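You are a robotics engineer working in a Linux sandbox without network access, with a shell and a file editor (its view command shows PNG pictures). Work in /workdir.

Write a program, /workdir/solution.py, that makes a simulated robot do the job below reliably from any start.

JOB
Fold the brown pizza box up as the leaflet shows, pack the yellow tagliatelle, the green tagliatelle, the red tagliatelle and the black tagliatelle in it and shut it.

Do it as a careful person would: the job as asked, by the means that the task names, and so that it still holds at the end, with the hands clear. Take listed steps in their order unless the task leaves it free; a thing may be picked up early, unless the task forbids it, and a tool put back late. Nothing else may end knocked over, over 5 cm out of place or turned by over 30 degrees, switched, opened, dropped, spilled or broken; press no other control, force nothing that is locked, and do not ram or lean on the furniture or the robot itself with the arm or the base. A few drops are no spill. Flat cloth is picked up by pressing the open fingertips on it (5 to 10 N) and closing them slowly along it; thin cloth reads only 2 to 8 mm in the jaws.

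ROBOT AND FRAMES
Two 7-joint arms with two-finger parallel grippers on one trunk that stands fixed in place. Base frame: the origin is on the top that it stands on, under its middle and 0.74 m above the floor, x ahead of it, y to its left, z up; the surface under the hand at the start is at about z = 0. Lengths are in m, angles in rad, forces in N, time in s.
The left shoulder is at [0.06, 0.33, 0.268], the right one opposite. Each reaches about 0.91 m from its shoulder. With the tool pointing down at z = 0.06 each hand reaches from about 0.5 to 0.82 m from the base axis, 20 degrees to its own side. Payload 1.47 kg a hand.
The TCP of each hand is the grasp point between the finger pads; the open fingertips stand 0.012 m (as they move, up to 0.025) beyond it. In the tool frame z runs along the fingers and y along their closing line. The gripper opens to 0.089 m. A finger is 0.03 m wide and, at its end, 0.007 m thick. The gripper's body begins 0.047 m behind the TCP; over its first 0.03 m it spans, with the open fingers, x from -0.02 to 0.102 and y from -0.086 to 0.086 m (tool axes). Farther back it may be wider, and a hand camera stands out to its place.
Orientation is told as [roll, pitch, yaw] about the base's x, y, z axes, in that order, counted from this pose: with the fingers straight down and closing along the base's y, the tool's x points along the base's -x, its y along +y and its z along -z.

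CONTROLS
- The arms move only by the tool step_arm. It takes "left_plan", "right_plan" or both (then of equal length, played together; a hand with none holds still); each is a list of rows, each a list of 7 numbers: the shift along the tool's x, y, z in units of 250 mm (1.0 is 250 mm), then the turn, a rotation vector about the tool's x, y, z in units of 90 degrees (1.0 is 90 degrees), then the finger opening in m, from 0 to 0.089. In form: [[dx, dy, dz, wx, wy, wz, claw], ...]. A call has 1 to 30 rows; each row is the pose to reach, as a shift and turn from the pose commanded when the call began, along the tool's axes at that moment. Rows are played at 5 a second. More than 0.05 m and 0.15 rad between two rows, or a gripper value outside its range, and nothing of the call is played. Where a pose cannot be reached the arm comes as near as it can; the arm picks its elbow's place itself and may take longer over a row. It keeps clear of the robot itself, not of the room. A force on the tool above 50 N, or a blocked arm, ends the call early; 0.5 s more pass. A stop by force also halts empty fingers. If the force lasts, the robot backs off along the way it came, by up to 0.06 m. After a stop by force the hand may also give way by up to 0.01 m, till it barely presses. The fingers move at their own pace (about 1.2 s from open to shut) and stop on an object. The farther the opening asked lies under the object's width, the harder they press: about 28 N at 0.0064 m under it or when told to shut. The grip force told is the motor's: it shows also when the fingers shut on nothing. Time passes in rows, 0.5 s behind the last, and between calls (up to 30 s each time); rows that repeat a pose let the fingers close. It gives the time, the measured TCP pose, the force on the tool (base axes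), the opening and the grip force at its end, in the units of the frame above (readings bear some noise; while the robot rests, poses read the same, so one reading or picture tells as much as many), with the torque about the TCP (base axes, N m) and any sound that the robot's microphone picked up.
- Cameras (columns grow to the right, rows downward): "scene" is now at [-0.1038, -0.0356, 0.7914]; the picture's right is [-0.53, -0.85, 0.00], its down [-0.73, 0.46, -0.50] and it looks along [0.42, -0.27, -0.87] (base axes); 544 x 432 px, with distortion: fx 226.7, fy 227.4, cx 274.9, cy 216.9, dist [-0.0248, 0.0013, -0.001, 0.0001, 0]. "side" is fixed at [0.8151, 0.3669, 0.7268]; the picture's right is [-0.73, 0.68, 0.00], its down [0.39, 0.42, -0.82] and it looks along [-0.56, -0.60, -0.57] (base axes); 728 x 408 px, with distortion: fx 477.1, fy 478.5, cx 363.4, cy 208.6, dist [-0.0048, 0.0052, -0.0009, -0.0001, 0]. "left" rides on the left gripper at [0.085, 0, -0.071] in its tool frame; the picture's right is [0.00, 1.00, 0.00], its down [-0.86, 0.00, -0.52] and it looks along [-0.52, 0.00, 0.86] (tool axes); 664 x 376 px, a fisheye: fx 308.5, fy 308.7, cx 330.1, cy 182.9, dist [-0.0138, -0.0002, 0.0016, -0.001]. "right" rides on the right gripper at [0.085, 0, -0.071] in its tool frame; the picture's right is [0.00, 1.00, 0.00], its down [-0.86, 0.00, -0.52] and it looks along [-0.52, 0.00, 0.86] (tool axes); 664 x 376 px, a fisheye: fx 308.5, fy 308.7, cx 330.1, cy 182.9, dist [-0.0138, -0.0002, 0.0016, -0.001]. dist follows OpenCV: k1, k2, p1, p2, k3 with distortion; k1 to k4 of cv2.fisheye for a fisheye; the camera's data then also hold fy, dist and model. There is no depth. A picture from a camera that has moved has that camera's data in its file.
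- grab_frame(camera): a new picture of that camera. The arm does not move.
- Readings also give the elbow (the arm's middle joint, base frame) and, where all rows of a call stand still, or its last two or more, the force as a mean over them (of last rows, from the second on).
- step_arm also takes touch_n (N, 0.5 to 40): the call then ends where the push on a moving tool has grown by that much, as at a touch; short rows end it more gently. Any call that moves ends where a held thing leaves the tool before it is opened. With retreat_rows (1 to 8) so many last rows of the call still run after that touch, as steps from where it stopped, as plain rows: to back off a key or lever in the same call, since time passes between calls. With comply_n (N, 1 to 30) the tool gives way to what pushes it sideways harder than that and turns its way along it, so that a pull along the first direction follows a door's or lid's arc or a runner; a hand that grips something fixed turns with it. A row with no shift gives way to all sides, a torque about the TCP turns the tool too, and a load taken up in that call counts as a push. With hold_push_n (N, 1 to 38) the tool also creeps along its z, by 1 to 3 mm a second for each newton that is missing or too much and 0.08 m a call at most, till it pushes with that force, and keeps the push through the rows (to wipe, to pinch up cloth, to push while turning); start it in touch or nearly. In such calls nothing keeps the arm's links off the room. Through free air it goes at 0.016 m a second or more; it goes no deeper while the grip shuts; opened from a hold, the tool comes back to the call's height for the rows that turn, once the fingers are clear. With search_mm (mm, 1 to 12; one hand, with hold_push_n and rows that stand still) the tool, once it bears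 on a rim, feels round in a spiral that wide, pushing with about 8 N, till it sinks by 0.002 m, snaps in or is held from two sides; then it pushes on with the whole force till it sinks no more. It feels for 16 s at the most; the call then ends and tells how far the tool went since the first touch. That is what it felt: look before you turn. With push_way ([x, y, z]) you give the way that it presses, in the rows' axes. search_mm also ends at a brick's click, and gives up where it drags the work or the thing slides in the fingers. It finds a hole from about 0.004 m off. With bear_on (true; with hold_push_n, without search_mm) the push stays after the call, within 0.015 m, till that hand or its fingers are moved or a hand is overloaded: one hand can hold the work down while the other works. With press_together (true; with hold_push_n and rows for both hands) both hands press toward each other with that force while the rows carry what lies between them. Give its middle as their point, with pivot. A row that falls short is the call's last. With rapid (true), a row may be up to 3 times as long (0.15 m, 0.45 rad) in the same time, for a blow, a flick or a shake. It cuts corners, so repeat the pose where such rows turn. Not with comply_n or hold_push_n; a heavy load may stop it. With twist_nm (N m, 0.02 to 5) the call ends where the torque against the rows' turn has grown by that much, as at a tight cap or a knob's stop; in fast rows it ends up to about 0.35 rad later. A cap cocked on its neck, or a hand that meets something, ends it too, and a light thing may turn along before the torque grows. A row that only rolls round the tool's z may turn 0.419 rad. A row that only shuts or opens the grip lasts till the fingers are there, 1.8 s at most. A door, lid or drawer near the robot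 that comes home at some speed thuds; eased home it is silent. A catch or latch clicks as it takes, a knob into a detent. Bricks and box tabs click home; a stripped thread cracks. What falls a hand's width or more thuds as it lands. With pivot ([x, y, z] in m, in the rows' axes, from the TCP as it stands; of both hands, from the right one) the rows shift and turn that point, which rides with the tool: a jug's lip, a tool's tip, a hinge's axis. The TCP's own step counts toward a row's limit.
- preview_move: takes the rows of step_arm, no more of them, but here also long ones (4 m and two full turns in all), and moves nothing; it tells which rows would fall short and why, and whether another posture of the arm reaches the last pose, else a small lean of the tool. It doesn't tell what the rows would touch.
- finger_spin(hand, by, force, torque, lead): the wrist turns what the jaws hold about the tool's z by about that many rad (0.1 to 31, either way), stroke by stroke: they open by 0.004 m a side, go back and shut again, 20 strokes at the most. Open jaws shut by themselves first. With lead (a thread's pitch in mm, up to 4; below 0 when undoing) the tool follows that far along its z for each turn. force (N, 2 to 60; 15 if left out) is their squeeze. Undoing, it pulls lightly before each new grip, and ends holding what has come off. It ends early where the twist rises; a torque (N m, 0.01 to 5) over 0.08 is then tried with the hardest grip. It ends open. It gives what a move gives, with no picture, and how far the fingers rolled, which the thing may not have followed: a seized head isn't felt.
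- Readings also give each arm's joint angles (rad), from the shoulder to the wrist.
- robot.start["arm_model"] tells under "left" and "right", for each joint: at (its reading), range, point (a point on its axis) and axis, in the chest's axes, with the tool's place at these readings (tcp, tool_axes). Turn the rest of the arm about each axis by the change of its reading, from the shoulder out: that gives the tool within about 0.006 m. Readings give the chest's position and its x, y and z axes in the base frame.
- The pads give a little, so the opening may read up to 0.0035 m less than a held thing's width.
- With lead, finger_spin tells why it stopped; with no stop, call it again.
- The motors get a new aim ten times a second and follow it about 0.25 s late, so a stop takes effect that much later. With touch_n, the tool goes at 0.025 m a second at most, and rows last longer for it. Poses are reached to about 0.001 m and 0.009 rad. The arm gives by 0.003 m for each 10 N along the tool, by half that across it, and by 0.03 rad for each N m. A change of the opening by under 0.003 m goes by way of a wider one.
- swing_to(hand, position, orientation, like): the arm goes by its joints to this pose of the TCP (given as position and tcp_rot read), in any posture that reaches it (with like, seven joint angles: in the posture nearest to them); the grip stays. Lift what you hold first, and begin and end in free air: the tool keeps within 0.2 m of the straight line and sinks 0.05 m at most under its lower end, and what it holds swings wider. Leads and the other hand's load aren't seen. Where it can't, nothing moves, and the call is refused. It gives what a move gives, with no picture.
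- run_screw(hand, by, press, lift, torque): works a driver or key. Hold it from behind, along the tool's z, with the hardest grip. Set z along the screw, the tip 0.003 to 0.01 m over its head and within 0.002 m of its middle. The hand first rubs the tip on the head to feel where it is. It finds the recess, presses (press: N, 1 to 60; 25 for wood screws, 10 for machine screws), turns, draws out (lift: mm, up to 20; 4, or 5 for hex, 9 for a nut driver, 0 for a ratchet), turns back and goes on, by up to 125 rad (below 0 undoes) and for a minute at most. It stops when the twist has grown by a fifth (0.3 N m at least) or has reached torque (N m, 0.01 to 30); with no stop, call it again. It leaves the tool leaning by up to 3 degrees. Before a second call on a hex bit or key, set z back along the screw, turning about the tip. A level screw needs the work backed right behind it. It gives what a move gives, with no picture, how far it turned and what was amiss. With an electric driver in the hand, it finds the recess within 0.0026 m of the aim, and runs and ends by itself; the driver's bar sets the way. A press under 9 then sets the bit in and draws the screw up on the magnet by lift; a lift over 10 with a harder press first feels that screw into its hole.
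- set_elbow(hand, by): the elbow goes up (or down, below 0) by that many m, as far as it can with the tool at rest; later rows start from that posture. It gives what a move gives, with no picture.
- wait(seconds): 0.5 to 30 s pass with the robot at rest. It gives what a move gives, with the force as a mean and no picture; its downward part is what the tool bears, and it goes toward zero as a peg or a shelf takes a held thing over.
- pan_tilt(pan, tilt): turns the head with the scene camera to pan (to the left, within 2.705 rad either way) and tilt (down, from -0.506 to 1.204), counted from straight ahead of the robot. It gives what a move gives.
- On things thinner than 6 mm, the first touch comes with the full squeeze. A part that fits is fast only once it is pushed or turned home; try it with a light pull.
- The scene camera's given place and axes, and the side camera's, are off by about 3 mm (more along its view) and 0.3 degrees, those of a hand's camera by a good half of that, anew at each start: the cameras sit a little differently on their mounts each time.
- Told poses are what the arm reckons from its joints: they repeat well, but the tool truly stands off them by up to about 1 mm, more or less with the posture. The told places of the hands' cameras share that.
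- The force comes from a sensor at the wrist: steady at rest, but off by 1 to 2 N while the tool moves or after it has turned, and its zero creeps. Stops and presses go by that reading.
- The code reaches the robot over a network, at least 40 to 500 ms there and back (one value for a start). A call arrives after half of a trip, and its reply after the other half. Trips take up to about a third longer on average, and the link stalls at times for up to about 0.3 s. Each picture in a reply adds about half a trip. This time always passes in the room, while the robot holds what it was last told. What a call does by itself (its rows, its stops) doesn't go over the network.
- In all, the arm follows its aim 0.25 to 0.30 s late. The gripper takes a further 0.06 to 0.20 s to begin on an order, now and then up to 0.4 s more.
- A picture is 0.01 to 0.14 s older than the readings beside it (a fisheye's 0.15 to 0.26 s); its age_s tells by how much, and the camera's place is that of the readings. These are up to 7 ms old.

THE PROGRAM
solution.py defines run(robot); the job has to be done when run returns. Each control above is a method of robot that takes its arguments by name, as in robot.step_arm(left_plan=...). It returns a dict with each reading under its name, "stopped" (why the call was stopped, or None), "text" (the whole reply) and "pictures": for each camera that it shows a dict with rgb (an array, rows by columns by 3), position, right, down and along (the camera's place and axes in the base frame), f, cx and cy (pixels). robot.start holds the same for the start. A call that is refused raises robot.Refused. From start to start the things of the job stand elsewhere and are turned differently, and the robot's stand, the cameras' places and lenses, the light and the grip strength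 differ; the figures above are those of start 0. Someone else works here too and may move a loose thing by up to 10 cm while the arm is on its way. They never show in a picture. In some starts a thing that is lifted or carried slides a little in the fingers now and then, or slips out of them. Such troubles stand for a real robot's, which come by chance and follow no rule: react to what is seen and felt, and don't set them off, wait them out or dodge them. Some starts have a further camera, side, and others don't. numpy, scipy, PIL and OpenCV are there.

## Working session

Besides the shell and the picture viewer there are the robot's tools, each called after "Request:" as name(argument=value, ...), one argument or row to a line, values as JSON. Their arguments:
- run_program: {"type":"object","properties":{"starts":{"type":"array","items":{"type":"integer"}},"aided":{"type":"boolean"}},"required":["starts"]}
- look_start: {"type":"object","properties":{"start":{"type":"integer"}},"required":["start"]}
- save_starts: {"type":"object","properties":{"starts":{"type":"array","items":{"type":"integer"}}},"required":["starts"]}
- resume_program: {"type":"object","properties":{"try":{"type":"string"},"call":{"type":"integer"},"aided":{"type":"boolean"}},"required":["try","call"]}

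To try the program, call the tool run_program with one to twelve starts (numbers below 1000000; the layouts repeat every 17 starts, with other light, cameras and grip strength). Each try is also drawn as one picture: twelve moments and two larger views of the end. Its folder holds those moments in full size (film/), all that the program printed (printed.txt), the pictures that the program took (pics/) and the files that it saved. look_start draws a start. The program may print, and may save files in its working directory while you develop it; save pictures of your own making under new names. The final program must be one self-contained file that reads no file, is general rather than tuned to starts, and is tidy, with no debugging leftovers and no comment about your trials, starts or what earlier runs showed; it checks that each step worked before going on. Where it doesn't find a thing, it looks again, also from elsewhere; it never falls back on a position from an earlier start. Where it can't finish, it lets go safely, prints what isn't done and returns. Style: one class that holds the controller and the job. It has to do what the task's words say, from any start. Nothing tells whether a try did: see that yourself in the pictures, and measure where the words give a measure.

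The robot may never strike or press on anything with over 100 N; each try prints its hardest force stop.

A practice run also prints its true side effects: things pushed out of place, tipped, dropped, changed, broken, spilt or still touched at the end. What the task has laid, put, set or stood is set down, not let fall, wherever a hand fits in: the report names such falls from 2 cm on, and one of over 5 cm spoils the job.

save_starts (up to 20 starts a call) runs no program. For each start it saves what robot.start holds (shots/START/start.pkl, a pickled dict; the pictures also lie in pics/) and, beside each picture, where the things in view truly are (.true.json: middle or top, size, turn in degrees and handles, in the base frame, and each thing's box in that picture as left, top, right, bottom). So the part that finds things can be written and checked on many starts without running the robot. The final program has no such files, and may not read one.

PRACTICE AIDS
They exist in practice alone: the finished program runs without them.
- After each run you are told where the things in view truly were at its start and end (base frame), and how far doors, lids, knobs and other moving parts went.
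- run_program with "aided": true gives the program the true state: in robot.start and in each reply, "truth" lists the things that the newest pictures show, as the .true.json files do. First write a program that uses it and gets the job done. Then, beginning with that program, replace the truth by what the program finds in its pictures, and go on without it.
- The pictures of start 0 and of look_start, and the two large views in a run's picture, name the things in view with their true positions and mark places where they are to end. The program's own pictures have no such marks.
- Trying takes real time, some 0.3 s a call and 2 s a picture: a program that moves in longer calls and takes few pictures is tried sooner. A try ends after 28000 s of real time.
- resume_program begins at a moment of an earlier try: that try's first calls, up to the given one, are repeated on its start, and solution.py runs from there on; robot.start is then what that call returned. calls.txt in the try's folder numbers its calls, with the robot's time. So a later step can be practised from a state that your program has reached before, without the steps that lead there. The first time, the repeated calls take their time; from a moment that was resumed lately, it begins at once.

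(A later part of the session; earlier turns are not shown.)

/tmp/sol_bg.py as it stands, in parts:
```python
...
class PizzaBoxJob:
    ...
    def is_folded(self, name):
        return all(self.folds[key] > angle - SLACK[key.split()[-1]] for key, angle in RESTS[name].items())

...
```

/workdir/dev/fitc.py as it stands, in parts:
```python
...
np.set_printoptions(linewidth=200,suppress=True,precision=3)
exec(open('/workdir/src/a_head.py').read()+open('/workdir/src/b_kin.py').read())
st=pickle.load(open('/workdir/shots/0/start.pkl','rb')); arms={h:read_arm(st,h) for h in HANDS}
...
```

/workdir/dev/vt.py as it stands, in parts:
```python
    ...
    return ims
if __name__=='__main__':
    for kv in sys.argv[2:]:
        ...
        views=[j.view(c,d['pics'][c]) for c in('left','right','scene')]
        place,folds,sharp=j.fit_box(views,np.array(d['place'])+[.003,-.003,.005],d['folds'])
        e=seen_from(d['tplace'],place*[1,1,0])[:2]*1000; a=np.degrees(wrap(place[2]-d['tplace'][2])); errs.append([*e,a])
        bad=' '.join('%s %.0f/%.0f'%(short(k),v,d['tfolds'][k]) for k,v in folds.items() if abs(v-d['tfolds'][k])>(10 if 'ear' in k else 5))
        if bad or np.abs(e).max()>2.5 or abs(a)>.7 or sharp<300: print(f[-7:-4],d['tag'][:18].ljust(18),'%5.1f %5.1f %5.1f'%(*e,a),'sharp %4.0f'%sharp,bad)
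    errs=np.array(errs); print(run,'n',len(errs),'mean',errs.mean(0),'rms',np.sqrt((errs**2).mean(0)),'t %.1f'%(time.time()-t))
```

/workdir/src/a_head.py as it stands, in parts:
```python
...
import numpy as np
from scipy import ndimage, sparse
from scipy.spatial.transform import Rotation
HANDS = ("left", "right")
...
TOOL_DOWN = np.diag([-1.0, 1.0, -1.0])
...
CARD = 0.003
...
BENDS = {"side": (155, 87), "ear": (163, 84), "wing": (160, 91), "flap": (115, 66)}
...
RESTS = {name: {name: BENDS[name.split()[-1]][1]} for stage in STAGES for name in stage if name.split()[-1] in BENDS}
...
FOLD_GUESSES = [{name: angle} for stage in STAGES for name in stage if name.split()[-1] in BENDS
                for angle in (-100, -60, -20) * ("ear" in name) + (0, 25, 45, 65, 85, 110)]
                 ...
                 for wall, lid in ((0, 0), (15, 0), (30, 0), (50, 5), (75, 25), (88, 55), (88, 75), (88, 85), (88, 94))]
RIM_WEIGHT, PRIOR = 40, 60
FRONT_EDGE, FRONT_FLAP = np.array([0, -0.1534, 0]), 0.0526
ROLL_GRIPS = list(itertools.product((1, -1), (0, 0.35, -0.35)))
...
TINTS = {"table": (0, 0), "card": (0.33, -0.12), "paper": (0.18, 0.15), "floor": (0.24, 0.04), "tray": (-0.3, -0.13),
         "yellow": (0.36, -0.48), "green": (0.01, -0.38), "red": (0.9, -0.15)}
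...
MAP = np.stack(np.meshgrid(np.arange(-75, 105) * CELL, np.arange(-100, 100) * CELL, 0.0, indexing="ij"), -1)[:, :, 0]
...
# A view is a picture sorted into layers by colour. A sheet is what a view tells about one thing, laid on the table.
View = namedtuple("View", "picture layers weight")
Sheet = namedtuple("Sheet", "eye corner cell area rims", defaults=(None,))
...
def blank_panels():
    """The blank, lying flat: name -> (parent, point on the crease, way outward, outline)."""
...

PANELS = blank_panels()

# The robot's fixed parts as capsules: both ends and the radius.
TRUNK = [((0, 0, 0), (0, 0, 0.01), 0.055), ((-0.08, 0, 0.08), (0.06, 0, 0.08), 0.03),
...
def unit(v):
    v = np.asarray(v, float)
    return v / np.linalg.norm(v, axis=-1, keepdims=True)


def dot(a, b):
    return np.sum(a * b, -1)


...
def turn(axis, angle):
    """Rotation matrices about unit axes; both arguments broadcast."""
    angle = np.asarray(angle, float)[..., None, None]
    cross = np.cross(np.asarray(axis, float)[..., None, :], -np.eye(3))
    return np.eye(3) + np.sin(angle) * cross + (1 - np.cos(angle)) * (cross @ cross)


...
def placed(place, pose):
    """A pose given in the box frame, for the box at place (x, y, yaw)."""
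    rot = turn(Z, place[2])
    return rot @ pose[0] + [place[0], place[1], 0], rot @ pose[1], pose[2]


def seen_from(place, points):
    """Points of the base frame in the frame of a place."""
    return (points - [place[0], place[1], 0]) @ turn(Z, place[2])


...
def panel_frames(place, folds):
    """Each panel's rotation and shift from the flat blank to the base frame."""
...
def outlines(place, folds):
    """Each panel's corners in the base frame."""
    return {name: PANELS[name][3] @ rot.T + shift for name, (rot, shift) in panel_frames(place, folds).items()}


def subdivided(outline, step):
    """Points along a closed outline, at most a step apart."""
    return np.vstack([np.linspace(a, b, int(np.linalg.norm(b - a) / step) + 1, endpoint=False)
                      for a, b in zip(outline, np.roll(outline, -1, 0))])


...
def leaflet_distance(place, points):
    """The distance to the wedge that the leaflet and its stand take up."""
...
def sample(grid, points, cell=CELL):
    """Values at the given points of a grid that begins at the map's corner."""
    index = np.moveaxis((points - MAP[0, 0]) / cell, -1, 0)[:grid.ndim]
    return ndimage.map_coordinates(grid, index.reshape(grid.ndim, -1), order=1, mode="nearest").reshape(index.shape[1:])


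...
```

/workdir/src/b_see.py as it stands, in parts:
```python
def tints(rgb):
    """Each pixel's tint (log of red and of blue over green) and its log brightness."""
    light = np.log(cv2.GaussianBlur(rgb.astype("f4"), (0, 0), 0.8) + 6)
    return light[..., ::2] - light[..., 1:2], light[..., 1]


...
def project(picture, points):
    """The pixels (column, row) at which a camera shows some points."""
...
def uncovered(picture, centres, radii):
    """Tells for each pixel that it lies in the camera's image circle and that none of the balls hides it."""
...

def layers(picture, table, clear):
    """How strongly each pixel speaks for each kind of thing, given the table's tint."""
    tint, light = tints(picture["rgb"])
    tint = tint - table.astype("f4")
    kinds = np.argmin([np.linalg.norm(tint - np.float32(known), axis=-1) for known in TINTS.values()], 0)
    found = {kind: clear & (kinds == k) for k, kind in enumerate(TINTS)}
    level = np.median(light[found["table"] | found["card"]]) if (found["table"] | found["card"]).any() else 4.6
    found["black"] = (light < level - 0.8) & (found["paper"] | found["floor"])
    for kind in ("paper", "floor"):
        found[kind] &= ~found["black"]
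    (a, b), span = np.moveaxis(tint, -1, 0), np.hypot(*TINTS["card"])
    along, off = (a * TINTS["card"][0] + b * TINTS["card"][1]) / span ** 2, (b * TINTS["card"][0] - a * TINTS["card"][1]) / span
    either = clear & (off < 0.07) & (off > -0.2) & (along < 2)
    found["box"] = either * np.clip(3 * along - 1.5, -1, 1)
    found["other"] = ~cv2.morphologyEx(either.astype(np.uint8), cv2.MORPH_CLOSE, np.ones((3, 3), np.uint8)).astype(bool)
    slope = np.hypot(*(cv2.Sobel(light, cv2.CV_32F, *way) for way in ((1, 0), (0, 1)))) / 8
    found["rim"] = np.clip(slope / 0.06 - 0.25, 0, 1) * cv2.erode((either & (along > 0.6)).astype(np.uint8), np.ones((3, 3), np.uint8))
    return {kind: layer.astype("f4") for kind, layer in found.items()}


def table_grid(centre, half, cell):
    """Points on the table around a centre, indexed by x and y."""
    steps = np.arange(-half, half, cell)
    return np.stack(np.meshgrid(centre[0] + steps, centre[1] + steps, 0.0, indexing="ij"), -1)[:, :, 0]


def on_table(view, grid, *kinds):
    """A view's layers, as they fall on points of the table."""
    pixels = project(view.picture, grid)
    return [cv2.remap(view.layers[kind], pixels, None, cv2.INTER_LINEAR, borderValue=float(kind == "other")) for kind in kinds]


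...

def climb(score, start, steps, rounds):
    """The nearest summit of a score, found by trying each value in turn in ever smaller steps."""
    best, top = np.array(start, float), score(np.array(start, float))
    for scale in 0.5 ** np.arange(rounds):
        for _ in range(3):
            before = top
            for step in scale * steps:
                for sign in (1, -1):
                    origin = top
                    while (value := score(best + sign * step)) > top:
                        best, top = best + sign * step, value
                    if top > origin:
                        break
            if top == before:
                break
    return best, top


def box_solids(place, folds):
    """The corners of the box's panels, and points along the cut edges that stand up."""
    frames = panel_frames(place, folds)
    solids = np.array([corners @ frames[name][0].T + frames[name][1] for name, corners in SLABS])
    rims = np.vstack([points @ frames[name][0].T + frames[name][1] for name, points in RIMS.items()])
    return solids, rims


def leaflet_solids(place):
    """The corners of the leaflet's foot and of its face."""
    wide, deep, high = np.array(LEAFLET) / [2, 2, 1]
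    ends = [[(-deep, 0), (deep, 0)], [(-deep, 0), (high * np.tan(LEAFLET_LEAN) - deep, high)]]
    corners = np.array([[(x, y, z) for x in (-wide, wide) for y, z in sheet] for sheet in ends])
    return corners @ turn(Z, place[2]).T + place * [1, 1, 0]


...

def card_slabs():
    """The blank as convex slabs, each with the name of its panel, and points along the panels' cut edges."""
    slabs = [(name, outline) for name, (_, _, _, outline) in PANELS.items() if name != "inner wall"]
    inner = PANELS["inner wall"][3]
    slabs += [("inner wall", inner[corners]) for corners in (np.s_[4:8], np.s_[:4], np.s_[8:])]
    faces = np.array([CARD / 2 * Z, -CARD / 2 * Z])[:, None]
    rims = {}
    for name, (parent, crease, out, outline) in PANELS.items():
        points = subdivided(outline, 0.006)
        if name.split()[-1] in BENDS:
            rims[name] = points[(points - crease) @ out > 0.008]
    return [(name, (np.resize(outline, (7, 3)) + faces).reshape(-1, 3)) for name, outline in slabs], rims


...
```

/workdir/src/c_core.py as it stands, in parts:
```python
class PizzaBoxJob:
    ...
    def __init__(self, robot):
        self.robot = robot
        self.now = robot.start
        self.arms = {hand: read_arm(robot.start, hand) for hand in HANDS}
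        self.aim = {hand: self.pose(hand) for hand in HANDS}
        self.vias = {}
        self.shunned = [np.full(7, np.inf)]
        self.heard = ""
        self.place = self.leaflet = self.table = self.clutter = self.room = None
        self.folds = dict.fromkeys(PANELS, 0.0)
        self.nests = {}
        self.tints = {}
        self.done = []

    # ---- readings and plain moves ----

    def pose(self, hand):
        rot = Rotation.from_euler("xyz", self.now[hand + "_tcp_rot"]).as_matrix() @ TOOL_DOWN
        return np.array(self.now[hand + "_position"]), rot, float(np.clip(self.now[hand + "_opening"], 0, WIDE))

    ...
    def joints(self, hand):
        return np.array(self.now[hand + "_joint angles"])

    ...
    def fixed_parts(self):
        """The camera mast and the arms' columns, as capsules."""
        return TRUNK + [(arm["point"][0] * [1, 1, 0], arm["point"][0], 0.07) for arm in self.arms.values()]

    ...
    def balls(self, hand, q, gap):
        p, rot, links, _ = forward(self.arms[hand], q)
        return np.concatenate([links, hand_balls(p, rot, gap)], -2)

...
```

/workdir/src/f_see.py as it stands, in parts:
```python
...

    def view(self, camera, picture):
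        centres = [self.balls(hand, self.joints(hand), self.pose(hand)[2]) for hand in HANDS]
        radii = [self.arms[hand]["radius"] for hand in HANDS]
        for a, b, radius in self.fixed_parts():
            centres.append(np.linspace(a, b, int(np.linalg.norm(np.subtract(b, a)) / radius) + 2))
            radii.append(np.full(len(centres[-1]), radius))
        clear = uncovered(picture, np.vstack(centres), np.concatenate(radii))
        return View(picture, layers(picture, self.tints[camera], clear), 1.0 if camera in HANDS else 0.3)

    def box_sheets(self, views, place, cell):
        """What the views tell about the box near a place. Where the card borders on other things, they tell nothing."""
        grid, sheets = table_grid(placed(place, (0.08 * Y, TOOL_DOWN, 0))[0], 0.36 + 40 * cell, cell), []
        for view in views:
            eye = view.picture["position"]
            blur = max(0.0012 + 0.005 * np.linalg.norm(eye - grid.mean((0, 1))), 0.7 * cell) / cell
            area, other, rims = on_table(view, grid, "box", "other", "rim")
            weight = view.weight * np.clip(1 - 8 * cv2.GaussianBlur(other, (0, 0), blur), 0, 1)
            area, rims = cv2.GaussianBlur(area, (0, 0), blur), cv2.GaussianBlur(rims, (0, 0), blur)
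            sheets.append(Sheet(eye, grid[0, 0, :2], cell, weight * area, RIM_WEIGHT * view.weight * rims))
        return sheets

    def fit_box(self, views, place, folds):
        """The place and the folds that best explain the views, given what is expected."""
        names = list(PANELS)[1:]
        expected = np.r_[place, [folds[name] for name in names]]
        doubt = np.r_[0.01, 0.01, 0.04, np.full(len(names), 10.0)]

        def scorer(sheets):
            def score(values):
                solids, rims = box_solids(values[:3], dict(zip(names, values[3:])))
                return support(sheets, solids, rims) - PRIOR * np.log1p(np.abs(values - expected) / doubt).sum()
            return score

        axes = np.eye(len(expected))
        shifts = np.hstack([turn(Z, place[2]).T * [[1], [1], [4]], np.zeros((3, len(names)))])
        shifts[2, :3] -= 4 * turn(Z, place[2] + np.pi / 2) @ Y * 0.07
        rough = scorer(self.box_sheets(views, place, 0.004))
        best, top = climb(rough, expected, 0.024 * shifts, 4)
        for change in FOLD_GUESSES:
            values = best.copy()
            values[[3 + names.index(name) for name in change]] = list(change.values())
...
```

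View /workdir/pics/m.png

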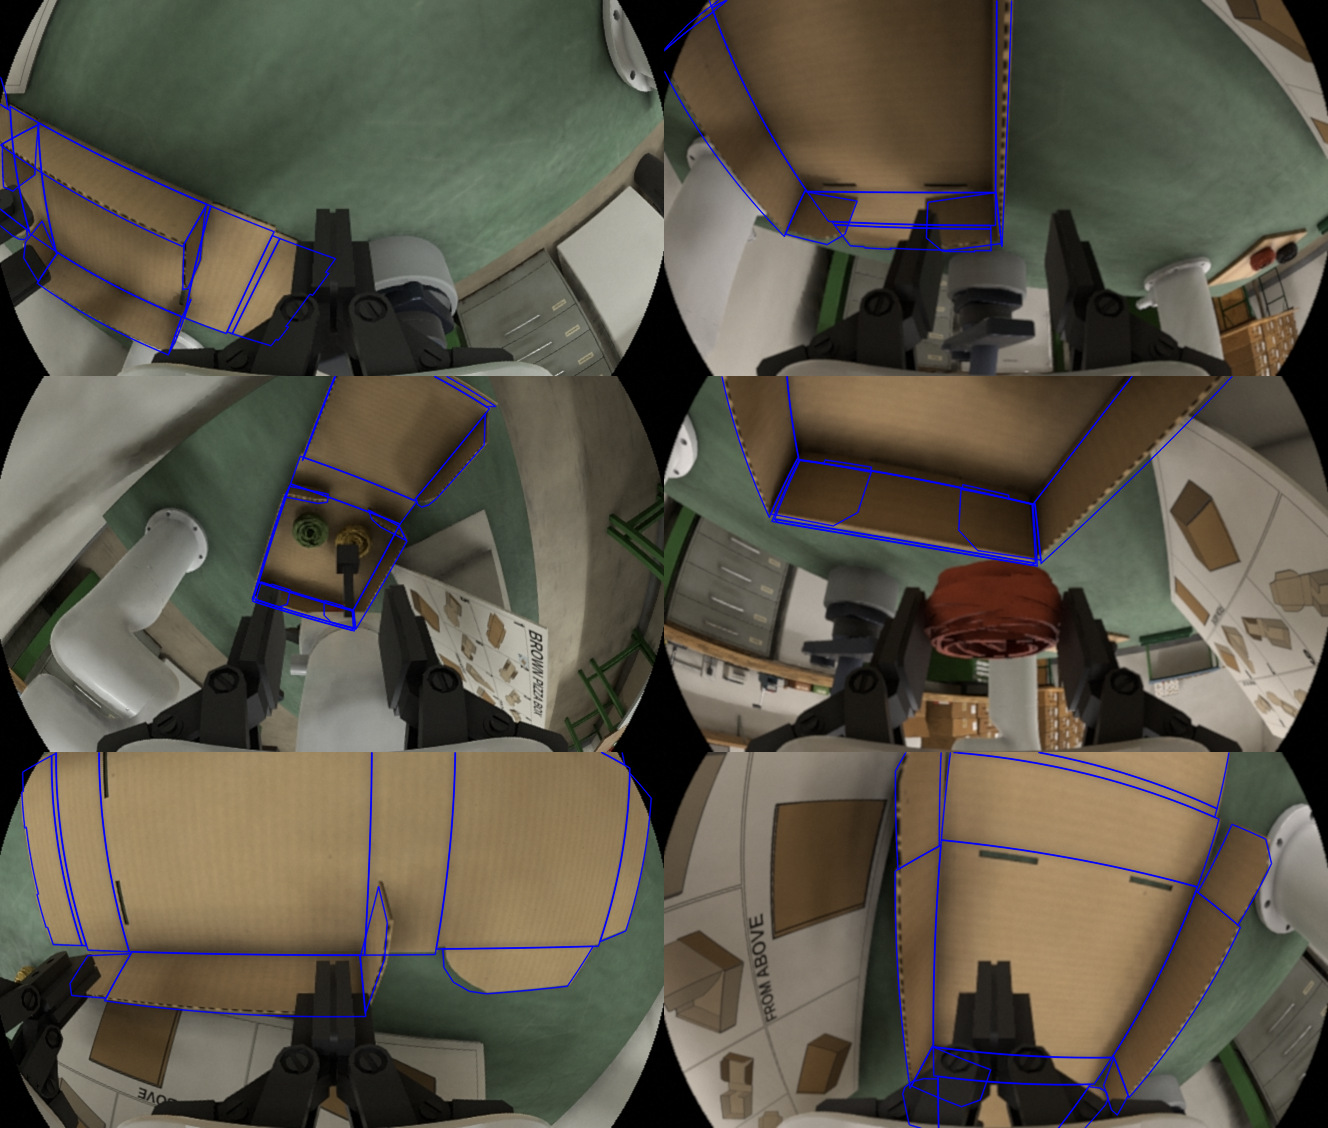

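```bash
cd /workdir; python - <<'E'
s=open('src/b_see.py').read()
a=s.index('def layers('); b=s.index('def table_grid')
s=s[:a]+'''def layers(picture, table, clear):
    """How strongly each pixel speaks for each kind of thing, given the table's tint."""
    tint, light = tints(picture["rgb"])
    apart = np.array([np.hypot(*np.moveaxis(tint - np.float32(table + known), -1, 0)) for known in TINTS.values()])
    kinds = apart.argmin(0)
    found = {kind: clear & (kinds == k) for k, kind in enumerate(TINTS)}
    level = np.median(np.r_[light[found["table"] | found["card"]], 4.6])
    found["black"] = (light < level - 0.8) & (found["paper"] | found["floor"])
    for kind in ("paper", "floor"):
        found[kind] &= ~found["black"]
    plain = found["table"] | found["card"] | found["paper"] | found["floor"]
    found["box"] = plain * np.clip((apart[[0, 2, 3]].min(0) - apart[1]) / 0.06, -1, 1)
    slope = np.hypot(*(cv2.Sobel(light, cv2.CV_32F, *way) for way in ((1, 0), (0, 1)))) / 8
    found["rim"] = np.clip(slope / 0.06 - 0.25, 0, 1) * ndimage.binary_erosion(found["card"], iterations=2)
    found["seen"] = clear
    return {kind: layer.astype("f4") for kind, layer in found.items()}


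'''+s[b:]
a=s.index('def on_table('); b=s.index('def climb')
s=s[:a]+'''def seen_at(view, points, *kinds):
    """A view's layers where it shows a grid of points."""
    pixels = project(view.picture, points)
    return [cv2.remap(view.layers[kind], pixels, None, cv2.INTER_LINEAR) for kind in kinds]


def shadow(sheet, points):
    """The cells of a sheet behind some points, as its camera sees them."""
    scale = sheet.eye[2] / np.maximum(sheet.eye[2] - points[..., 2:], 0.01)
    return (sheet.eye[:2] + (points[..., :2] - sheet.eye[:2]) * scale - sheet.corner) / sheet.cell


def cover(sheet, solids):
    """Marks the cells of a sheet that lie behind convex solids."""
    covered = np.zeros(sheet.area.shape, np.uint8)
    for corners in (16 * shadow(sheet, solids)[..., ::-1]).round().astype(np.int32):
        cv2.fillConvexPoly(covered, cv2.convexHull(corners), 1, shift=4)
    return covered


def support(sheets, solids, rims=()):
    """How much speaks for convex solids standing there (square mm), and for cut edges running through some points."""
    total = 0.0
    for sheet in sheets:
        covered = cover(sheet, solids)
        total += cv2.mean(sheet.area, covered)[0] * cv2.countNonZero(covered) * (1000 * sheet.cell) ** 2
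        if len(rims):
            total += ndimage.map_coordinates(sheet.rims, shadow(sheet, rims).T, order=1).sum()
    return total


'''+s[b:]
a=s.index('def box_solids('); b=s.index('def leaflet_solids')
s=s[:a]+'''def carried(shapes, frames):
    """Points that are given on the flat blank for each panel, once the panels stand in their frames."""
    return np.concatenate([points @ frames[name][0].T + frames[name][1] for name, points in shapes.items()])


def outline_offsets(view, solids, edges):
    """Where a view shows the box's outline: for the edge points on it, the way outward and how far off it lies."""
    eye, (point, along, out, up) = view.picture["position"], np.moveaxis(edges, 1, 0)
    across = unit(np.cross(point - eye, along - point))
    across *= np.sign(dot(across, out - point))[:, None]
    face = np.sign(dot(across, up - point))[:, None] * (up - point)
    sheet = Sheet(eye, point[:, :2].mean(0) - 0.6, 0.0015, np.empty((800, 800)))
    beyond = shadow(sheet, point + face + 0.003 * across)
    chosen = np.flatnonzero(ndimage.map_coordinates(cover(sheet, solids), beyond.T, order=0, cval=1) == 0)
    if not len(chosen):
        return chosen, across[chosen], np.zeros(0), np.zeros(0)
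    pixel, steps = np.linalg.norm(point - eye, axis=1)[chosen] / view.picture["f"], np.arange(-18, 19)
    line = (point + face)[chosen, None] + (pixel[:, None] * steps)[..., None] * across[chosen, None]
    windows = np.lib.stride_tricks.sliding_window_view(seen_at(view, line, "box")[0], 9, axis=1)
    fall = windows @ np.array([1, 1, 1, 0.5, 0, -0.5, -1, -1, -1]) / 7
    best = (fall - 0.015 * np.abs(steps[4:-4])).argmax(1)
    rows = np.arange(len(chosen))
    offset, good = pixel * (steps[4:-4][best] + windows[rows, best].sum(1) / 2), fall[rows, best] > 0.8
    return chosen[good], across[chosen[good]], offset[good], pixel[good]


'''+s[b:]
a=s.index('def card_slabs(')
s=s[:a]+'''def card_shapes():
    """For each panel: its convex slabs, points on its cut edges, and points all round with their own axes."""
    slabs, rims, edges = {}, {}, {}
    for name, (_, crease, out, outline) in PANELS.items():
        parts = [outline[4:8], outline[:4], outline[8:]] if name == "inner wall" else [outline]
        slabs[name] = np.array([np.vstack([np.resize(part, (7, 3)) + side * CARD / 2 * Z for side in (1, -1)]) for part in parts])
        points = subdivided(outline, 0.006)
        along = np.roll(points, -1, 0) - points
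        points = points + along / 2
        outward = np.cross(along, Z) * np.sign(np.cross(points - outline.mean(0), along)[:, 2].sum())
        edges[name] = np.stack([points, points + along, points + outward, points + CARD / 2 * Z], 1)
        rims[name] = points[((points - crease) @ out > 0.008) & (name.split()[-1] in BENDS)]
    return slabs, rims, edges


SLABS, RIMS, EDGES = card_shapes()
'''
open('src/b_see.py','w').write(s)
s=open('src/f_see.py').read()
a=s.index('    def view(')
s=s[:a]+'''    def view(self, camera, picture):
        centres = [self.balls(hand, self.joints(hand), self.pose(hand)[2]) for hand in HANDS]
        radii = [self.arms[hand]["radius"] for hand in HANDS]
        for a, b, radius in self.fixed_parts():
            centres.append(np.linspace(a, b, int(np.linalg.norm(np.subtract(b, a)) / radius) + 2))
            radii.append(np.full(len(centres[-1]), radius))
        clear = uncovered(picture, np.vstack(centres), np.concatenate(radii))
        return View(camera, picture, layers(picture, self.tints[camera], clear), 1.0 if camera in HANDS else 0.4)

    def box_sheets(self, views):
        """What the views tell about the box around its place. The leaflet's drawings and the board look like card."""
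        grid, sheets = table_grid(placed(self.place, (0.08 * Y, TOOL_DOWN, 0))[0], 0.52, 0.004), []
        corners = np.vstack(list(outlines(self.place, self.folds).values()))
        for view in views:
            area, rims = (cv2.GaussianBlur(layer, (0, 0), 0.8) for layer in seen_at(view, grid, "box", "rim"))
            sheet = Sheet(view.picture["position"], grid[0, 0, :2], 0.004, area)
            leaflet = ndimage.binary_dilation(cover(sheet, leaflet_solids(self.leaflet)), iterations=2)
            hides = leaflet_distance(self.leaflet, np.linspace(sheet.eye, corners, 40)[:-2]).min() < 0
            trust = view.weight * ~(leaflet & (hides | (area > 0))) * ((area < 0) | (sample(self.clutter, grid) > 0.005))
            sheets.append(sheet._replace(area=trust * np.minimum(area, 0.6 * area), rims=RIM_WEIGHT * trust * rims))
        return sheets

    def loose_parts(self):
        """The panels that have been bent and that the front wall or the lid doesn't hold fast."""
        fast = set()
        if self.is_folded("inner wall"):
            fast = {name for name in PANELS if "side" in name or "front" in name} | set(RESTS["inner wall"])
        if self.folds["lid"] > 45:
            fast |= {name for name in PANELS if name not in ("lid", "back wall")}
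        return [name for name in PANELS if name in self.bent - fast]

    def guess_box(self, views):
        """Roughly the place and the folds that best explain the views, as one row of numbers."""
        expected = np.r_[self.place, [self.folds[name] for name in FOLDS]]
        doubt, sheets, loose = np.r_[0.01, 0.01, 0.04, np.full(len(FOLDS), 10.0)], self.box_sheets(views), self.loose_parts()
        rims = {name: points for name, points in RIMS.items() if name in loose or name == "base"}

        def score(values):
            frames = panel_frames(values[:3], dict(zip(FOLDS, values[3:])))
            return (support(sheets, carried(SLABS, frames), carried(rims, frames))
                    - PRIOR * np.log1p(np.abs(values - expected) / doubt).sum())

        axes, moves = np.eye(len(expected)), turn(Z, self.place[2]).T
        moves[2] = 4 * (Z + 0.07 * moves[0])
        moves = moves @ axes[:3]
        best, top = climb(score, expected, 0.024 * moves, 4)
        for guess in FOLD_GUESSES:
            if set(guess) <= set(loose):
                values = best.copy()
                values[[3 + FOLDS.index(name) for name in guess]] = list(guess.values())
                best, top = max((best, top), (values, score(values)), key=lambda entry: entry[1])
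        return climb(score, best, np.vstack([0.004 * moves, 8 * axes[[3 + FOLDS.index(name) for name in loose]]]), 2)[0]

    def fit_box(self, views):
        """Fits the box to its outline in the views, and learns on the way how the cameras sit on their mounts."""
        values, loose = self.guess_box(views), self.loose_parts()
        count, jumped = len(values), np.linalg.norm((values[:3] - self.place) * [1, 1, 0.3]) > 0.012
        prior = np.r_[values[:3] if jumped else self.place, values[3:], self.mounts]
        doubt = np.r_[0.004, 0.004, 0.02, [6.0 if name in loose else 0.7 for name in FOLDS]]
        stiffness = linalg.block_diag(np.diag(doubt ** -2), np.linalg.inv(self.mount_doubt))
        values = np.r_[values, self.mounts]

        def edges_at(values):
            return carried(EDGES, panel_frames(values[:3], dict(zip(FOLDS, values[3:]))))

        for tolerance in (0.005, 0.003, 0.002, 0.0012, 0.0012):
            edges, nudges = edges_at(values), 0.01 * np.diag(doubt)
            solids = carried(SLABS, panel_frames(values[:3], dict(zip(FOLDS, values[3:]))))
            motion = np.stack([(edges_at(values[:count] + nudge) - edges)[:, 0] / nudge.sum() for nudge in nudges], -1)
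            normal, pull = stiffness.copy(), stiffness @ (prior - values)
            for view in views:
                mount = count + 6 * CAMERAS.index(view.camera) + np.arange(6)
                axes = np.array([view.picture[key] for key in ("right", "down", "along")])
                eye, spin = view.picture["position"] + values[mount[:3]] @ axes, values[mount[3:]] @ axes
                turned = dict(zip(("right", "down", "along"), axes + np.cross(spin, axes)), position=eye)
                chosen, across, offset, pixel = outline_offsets(view._replace(picture={**view.picture, **turned}), solids, edges)
                rows = np.zeros((len(chosen), len(values)))
                rows[:, :count] = np.einsum("nk,nkp->np", across, motion[chosen])
                rows[:, mount] = -np.hstack([across @ axes.T, np.cross(edges[chosen, 0] - eye, across) @ axes.T])
                weight = 1 / (EDGE_NOISE ** 2 + (3 * pixel) ** 2) / (1 + (offset / (tolerance + pixel)) ** 2) ** 2
                normal += rows.T @ (rows * weight[:, None])
                pull += rows.T @ (offset * weight)
            values = values + np.linalg.solve(normal, pull)
        covariance = np.linalg.inv(normal)
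        self.place, self.mounts = values[:3], values[count:]
        self.mount_doubt = covariance[count:, count:] + (MOUNT_DRIFT * np.diag(MOUNT_DOUBT)) ** 2
        self.folds.update(zip(FOLDS, values[3:count]))
        return np.sqrt(np.diag(covariance)[:3])
'''
open('src/f_see.py','w').write(s)
def sub(f,a,b,n=1):
    s=open(f).read(); assert s.count(a)>=1,(f,a); open(f,'w').write(s.replace(a,b) if n==0 else s.replace(a,b,n))
sub('src/a_head.py','"picture layers weight"','"camera picture layers weight"')
sub('src/a_head.py','import ndimage, sparse','import linalg, ndimage, sparse')
sub('src/a_head.py','PANELS = blank_panels()\n','PANELS = blank_panels()\nFOLDS = list(PANELS)[1:]\n')
sub('src/a_head.py','RIM_WEIGHT, PRIOR = 40, 60\n','''RIM_WEIGHT, PRIOR, EDGE_NOISE, MOUNT_DRIFT = 25, 60, 0.002, 0.15
CAMERAS = ("left", "right", "scene", "side")
MOUNT_DOUBT = np.outer([0.6, 0.6, 1, 1], [0.003, 0.003, 0.004, 0.005, 0.005, 0.005]).ravel()
''')
sub('src/c_core.py','''        self.tints = {}
''','''        self.tints = {}
        self.mounts, self.mount_doubt = np.zeros_like(MOUNT_DOUBT), np.diag(MOUNT_DOUBT ** 2)
        self.bent = set()
''')
s=open('dev/vt.py').read()
a=s.index("        place,folds,sharp="); b=s.index("        e=seen_from")
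s=s[:a]+'''        j.place=np.array(d['place'])+[.003,-.003,.005]; j.folds=dict(d['folds']); j.leaflet=np.array(d['leaflet']); j.clutter=clutter(d['known'])
        j.bent={k for k,v in j.folds.items() if abs(v)>3}; j.bent|={k for k in FOLDS if 'ear' in k and PANELS[k][0] in j.bent}
        if 'back wall' in j.bent: j.bent.add('lid')
        if j.bent&set(RESTS['inner wall']): j.bent|=set(RESTS['inner wall'])
        sharp=j.fit_box(views)*[1000,1000,57.3]; place,folds=j.place,j.folds
'''+s[b:]
s=s.replace("or sharp<300","").replace("'sharp %4.0f'%sharp","'sd',sharp.round(1)").replace("(10 if 'ear' in k else 5)","(14 if 'ear' in k else 6)")
s=s.replace("'t %.1f'%(time.time()-t))","'t %.1f'%(time.time()-t),(j.mounts*1000).round(1)[:18])")
s=s.replace("if __name__","""def clutter(k):
    d=np.full(MAP.shape[:2],1.0)
    for n,t in k.items():
        if n in('pasta board','crumb tray'):
            l=np.abs(seen_from([*t['centre'][:2],np.radians(t['yaw'])],MAP)[...,:2])-np.array(t['size'][:2])/2
            d=np.minimum(d,np.linalg.norm(np.maximum(l,0),axis=-1))
    return d
if __name__""")
open('dev/vt.py','w').write(s)
E
cat /tmp/dry.out; OMP_NUM_THREADS=1 timeout 550 python dev/vt.py runs/045_start11
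```

```text
6: drags 0 slides 7 noroute 0 hitch 0 | 2.28 1.8 1.42 1.08 0.94 1.27 2.43 1.5 2.24 3.73 0.97 1.77 | OK real 77 sim 443 
14: drags 0 slides 9 noroute 0 hitch 0 | 1.22 2.53 1.4 1.79 1.32 1.76 2.23 1.51 1.4 3.74 0.73 1.63 | OK real 110 sim 504 
0: drags 1 slides 6 noroute 0 hitch 0 | 1.68 2.11 0.52 0.57 1.44 1.92 2.29 0.7 1.95 2.69 1.12 1.44 | OK real 89 sim 454 
13: drags 1 slides 5 noroute 0 hitch 0 | 3.19 2.28 0.61 0.6 1.7 0.69 1.59 0.84 0.92 0.86 0.96 1.62 | OK real 81 sim 415 
1: drags 1 slides 8 noroute 0 hitch 0 | 2.96 2.38 1.86 2.17 1.75 2.3 3.19 0.61 2.89 2.86 1.89 2.82 | OK real 108 sim 485 
7: drags 0 slides 5 noroute 0 hitch 0 | 2.06 1.81 0.84 1.08 0.61 0.63 1.72 0.77 1.21 1.52 1.25 2.38 | OK real 52 sim 426 
8: drags 1 slides 7 noroute 0 hitch 0 | 1.32 2.62 0.79 1.37 1.54 2.57 2.81 0.74 2.12 2.75 1.01 1.42 | OK real 99 sim 472 
9: drags 0 slides 2 noroute 0 hitch 0 | 2.65 2.18 0.51 0.55 0.87 0.75 1.54 1.37 1.57 1.64 0.94 1.8 | OK real 52 sim 409 
12: drags 0 slides 6 noroute 0 hitch 0 | 3.86 2.14 0.58 0.7 1.62 2.22 2.07 0.69 1.84 2.65 1.04 1.39 | OK real 100 sim 480 
16: drags 1 slides 10 noroute 4 hitch 0 | 3.99 2.89 0.83 1.78 4.56 1.57 3.38 0.44 2.94 2.8 1.41 1.76 | OK real 168 sim 566 
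006 after                0.0  -0.2  -0.1 sd [0.9 1.1 0.2] RFE 93/-5
007 before right back    0.9   0.3  -0.1 sd [1.  1.1 0.2] LS 14/86
033 before right lid w   0.4   2.3  -0.0 sd [0.7 0.8 0.2] LF 72/65
035 before back wall     0.9  -0.2   0.0 sd [0.7 0.7 0.1] RLW 118/90
036 after                0.8   1.5  -0.1 sd [0.7 0.7 0.2] L 8/20 RLW 98/90
037 before slide         0.1   0.4  -0.1 sd [0.7 0.8 0.2] BW 11/20 L 20/6 RLW 99/90
039 before nest yellow  -1.1   0.5   0.1 sd [0.9 0.8 0.3] RBE 65/83 RLW 98/90
042 before put          -0.1   2.0   0.3 sd [0.8 0.8 0.2] RBE 97/83
043 packed              -0.5   1.8   0.2 sd [0.8 0.8 0.2] LF 110/65
044 before nest green   -0.8   1.5   0.0 sd [1.  1.  0.2] LF 114/65 RBE 65/83
045 before put          -1.3   2.0  -0.2 sd [0.8 0.8 0.2] LF 126/65
046 packed              -1.3   2.1   0.0 sd [0.8 0.8 0.2] LF 118/65
047 before nest red     -0.8   1.5  -0.1 sd [1.  1.  0.2] LF 114/65 RBE 57/83
048 before put          -0.5   1.1  -0.1 sd [0.9 0.9 0.2] LF 134/65
049 packed              -0.4   1.1   0.1 sd [0.9 0.9 0.2] LF 118/65
050 before nest black   -0.5   0.8   0.0 sd [1.1 1.1 0.2] LF 126/65 RBE 65/83
051 before put          -0.8   0.9  -0.1 sd [0.8 0.9 0.2] LF 110/65
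052 packed              -1.0   0.8   0.1 sd [0.8 0.9 0.2] LF 118/65 LBE 100/81
053 before lid          -1.0   0.4   0.0 sd [0.8 0.7 0.2] RLW 99/90
runs/045_start11 n 54 mean [-0.23  0.81 -0.03] rms [0.81 1.25 0.13] t 0.4 [-1.5  2.4  2.  -5.5 -1.   0.   0.4  2.  -0.8 -3.7 -2.2 -3.3 -1.7 -0.5  1.3 -0.6 -0.4 -6.1]
```

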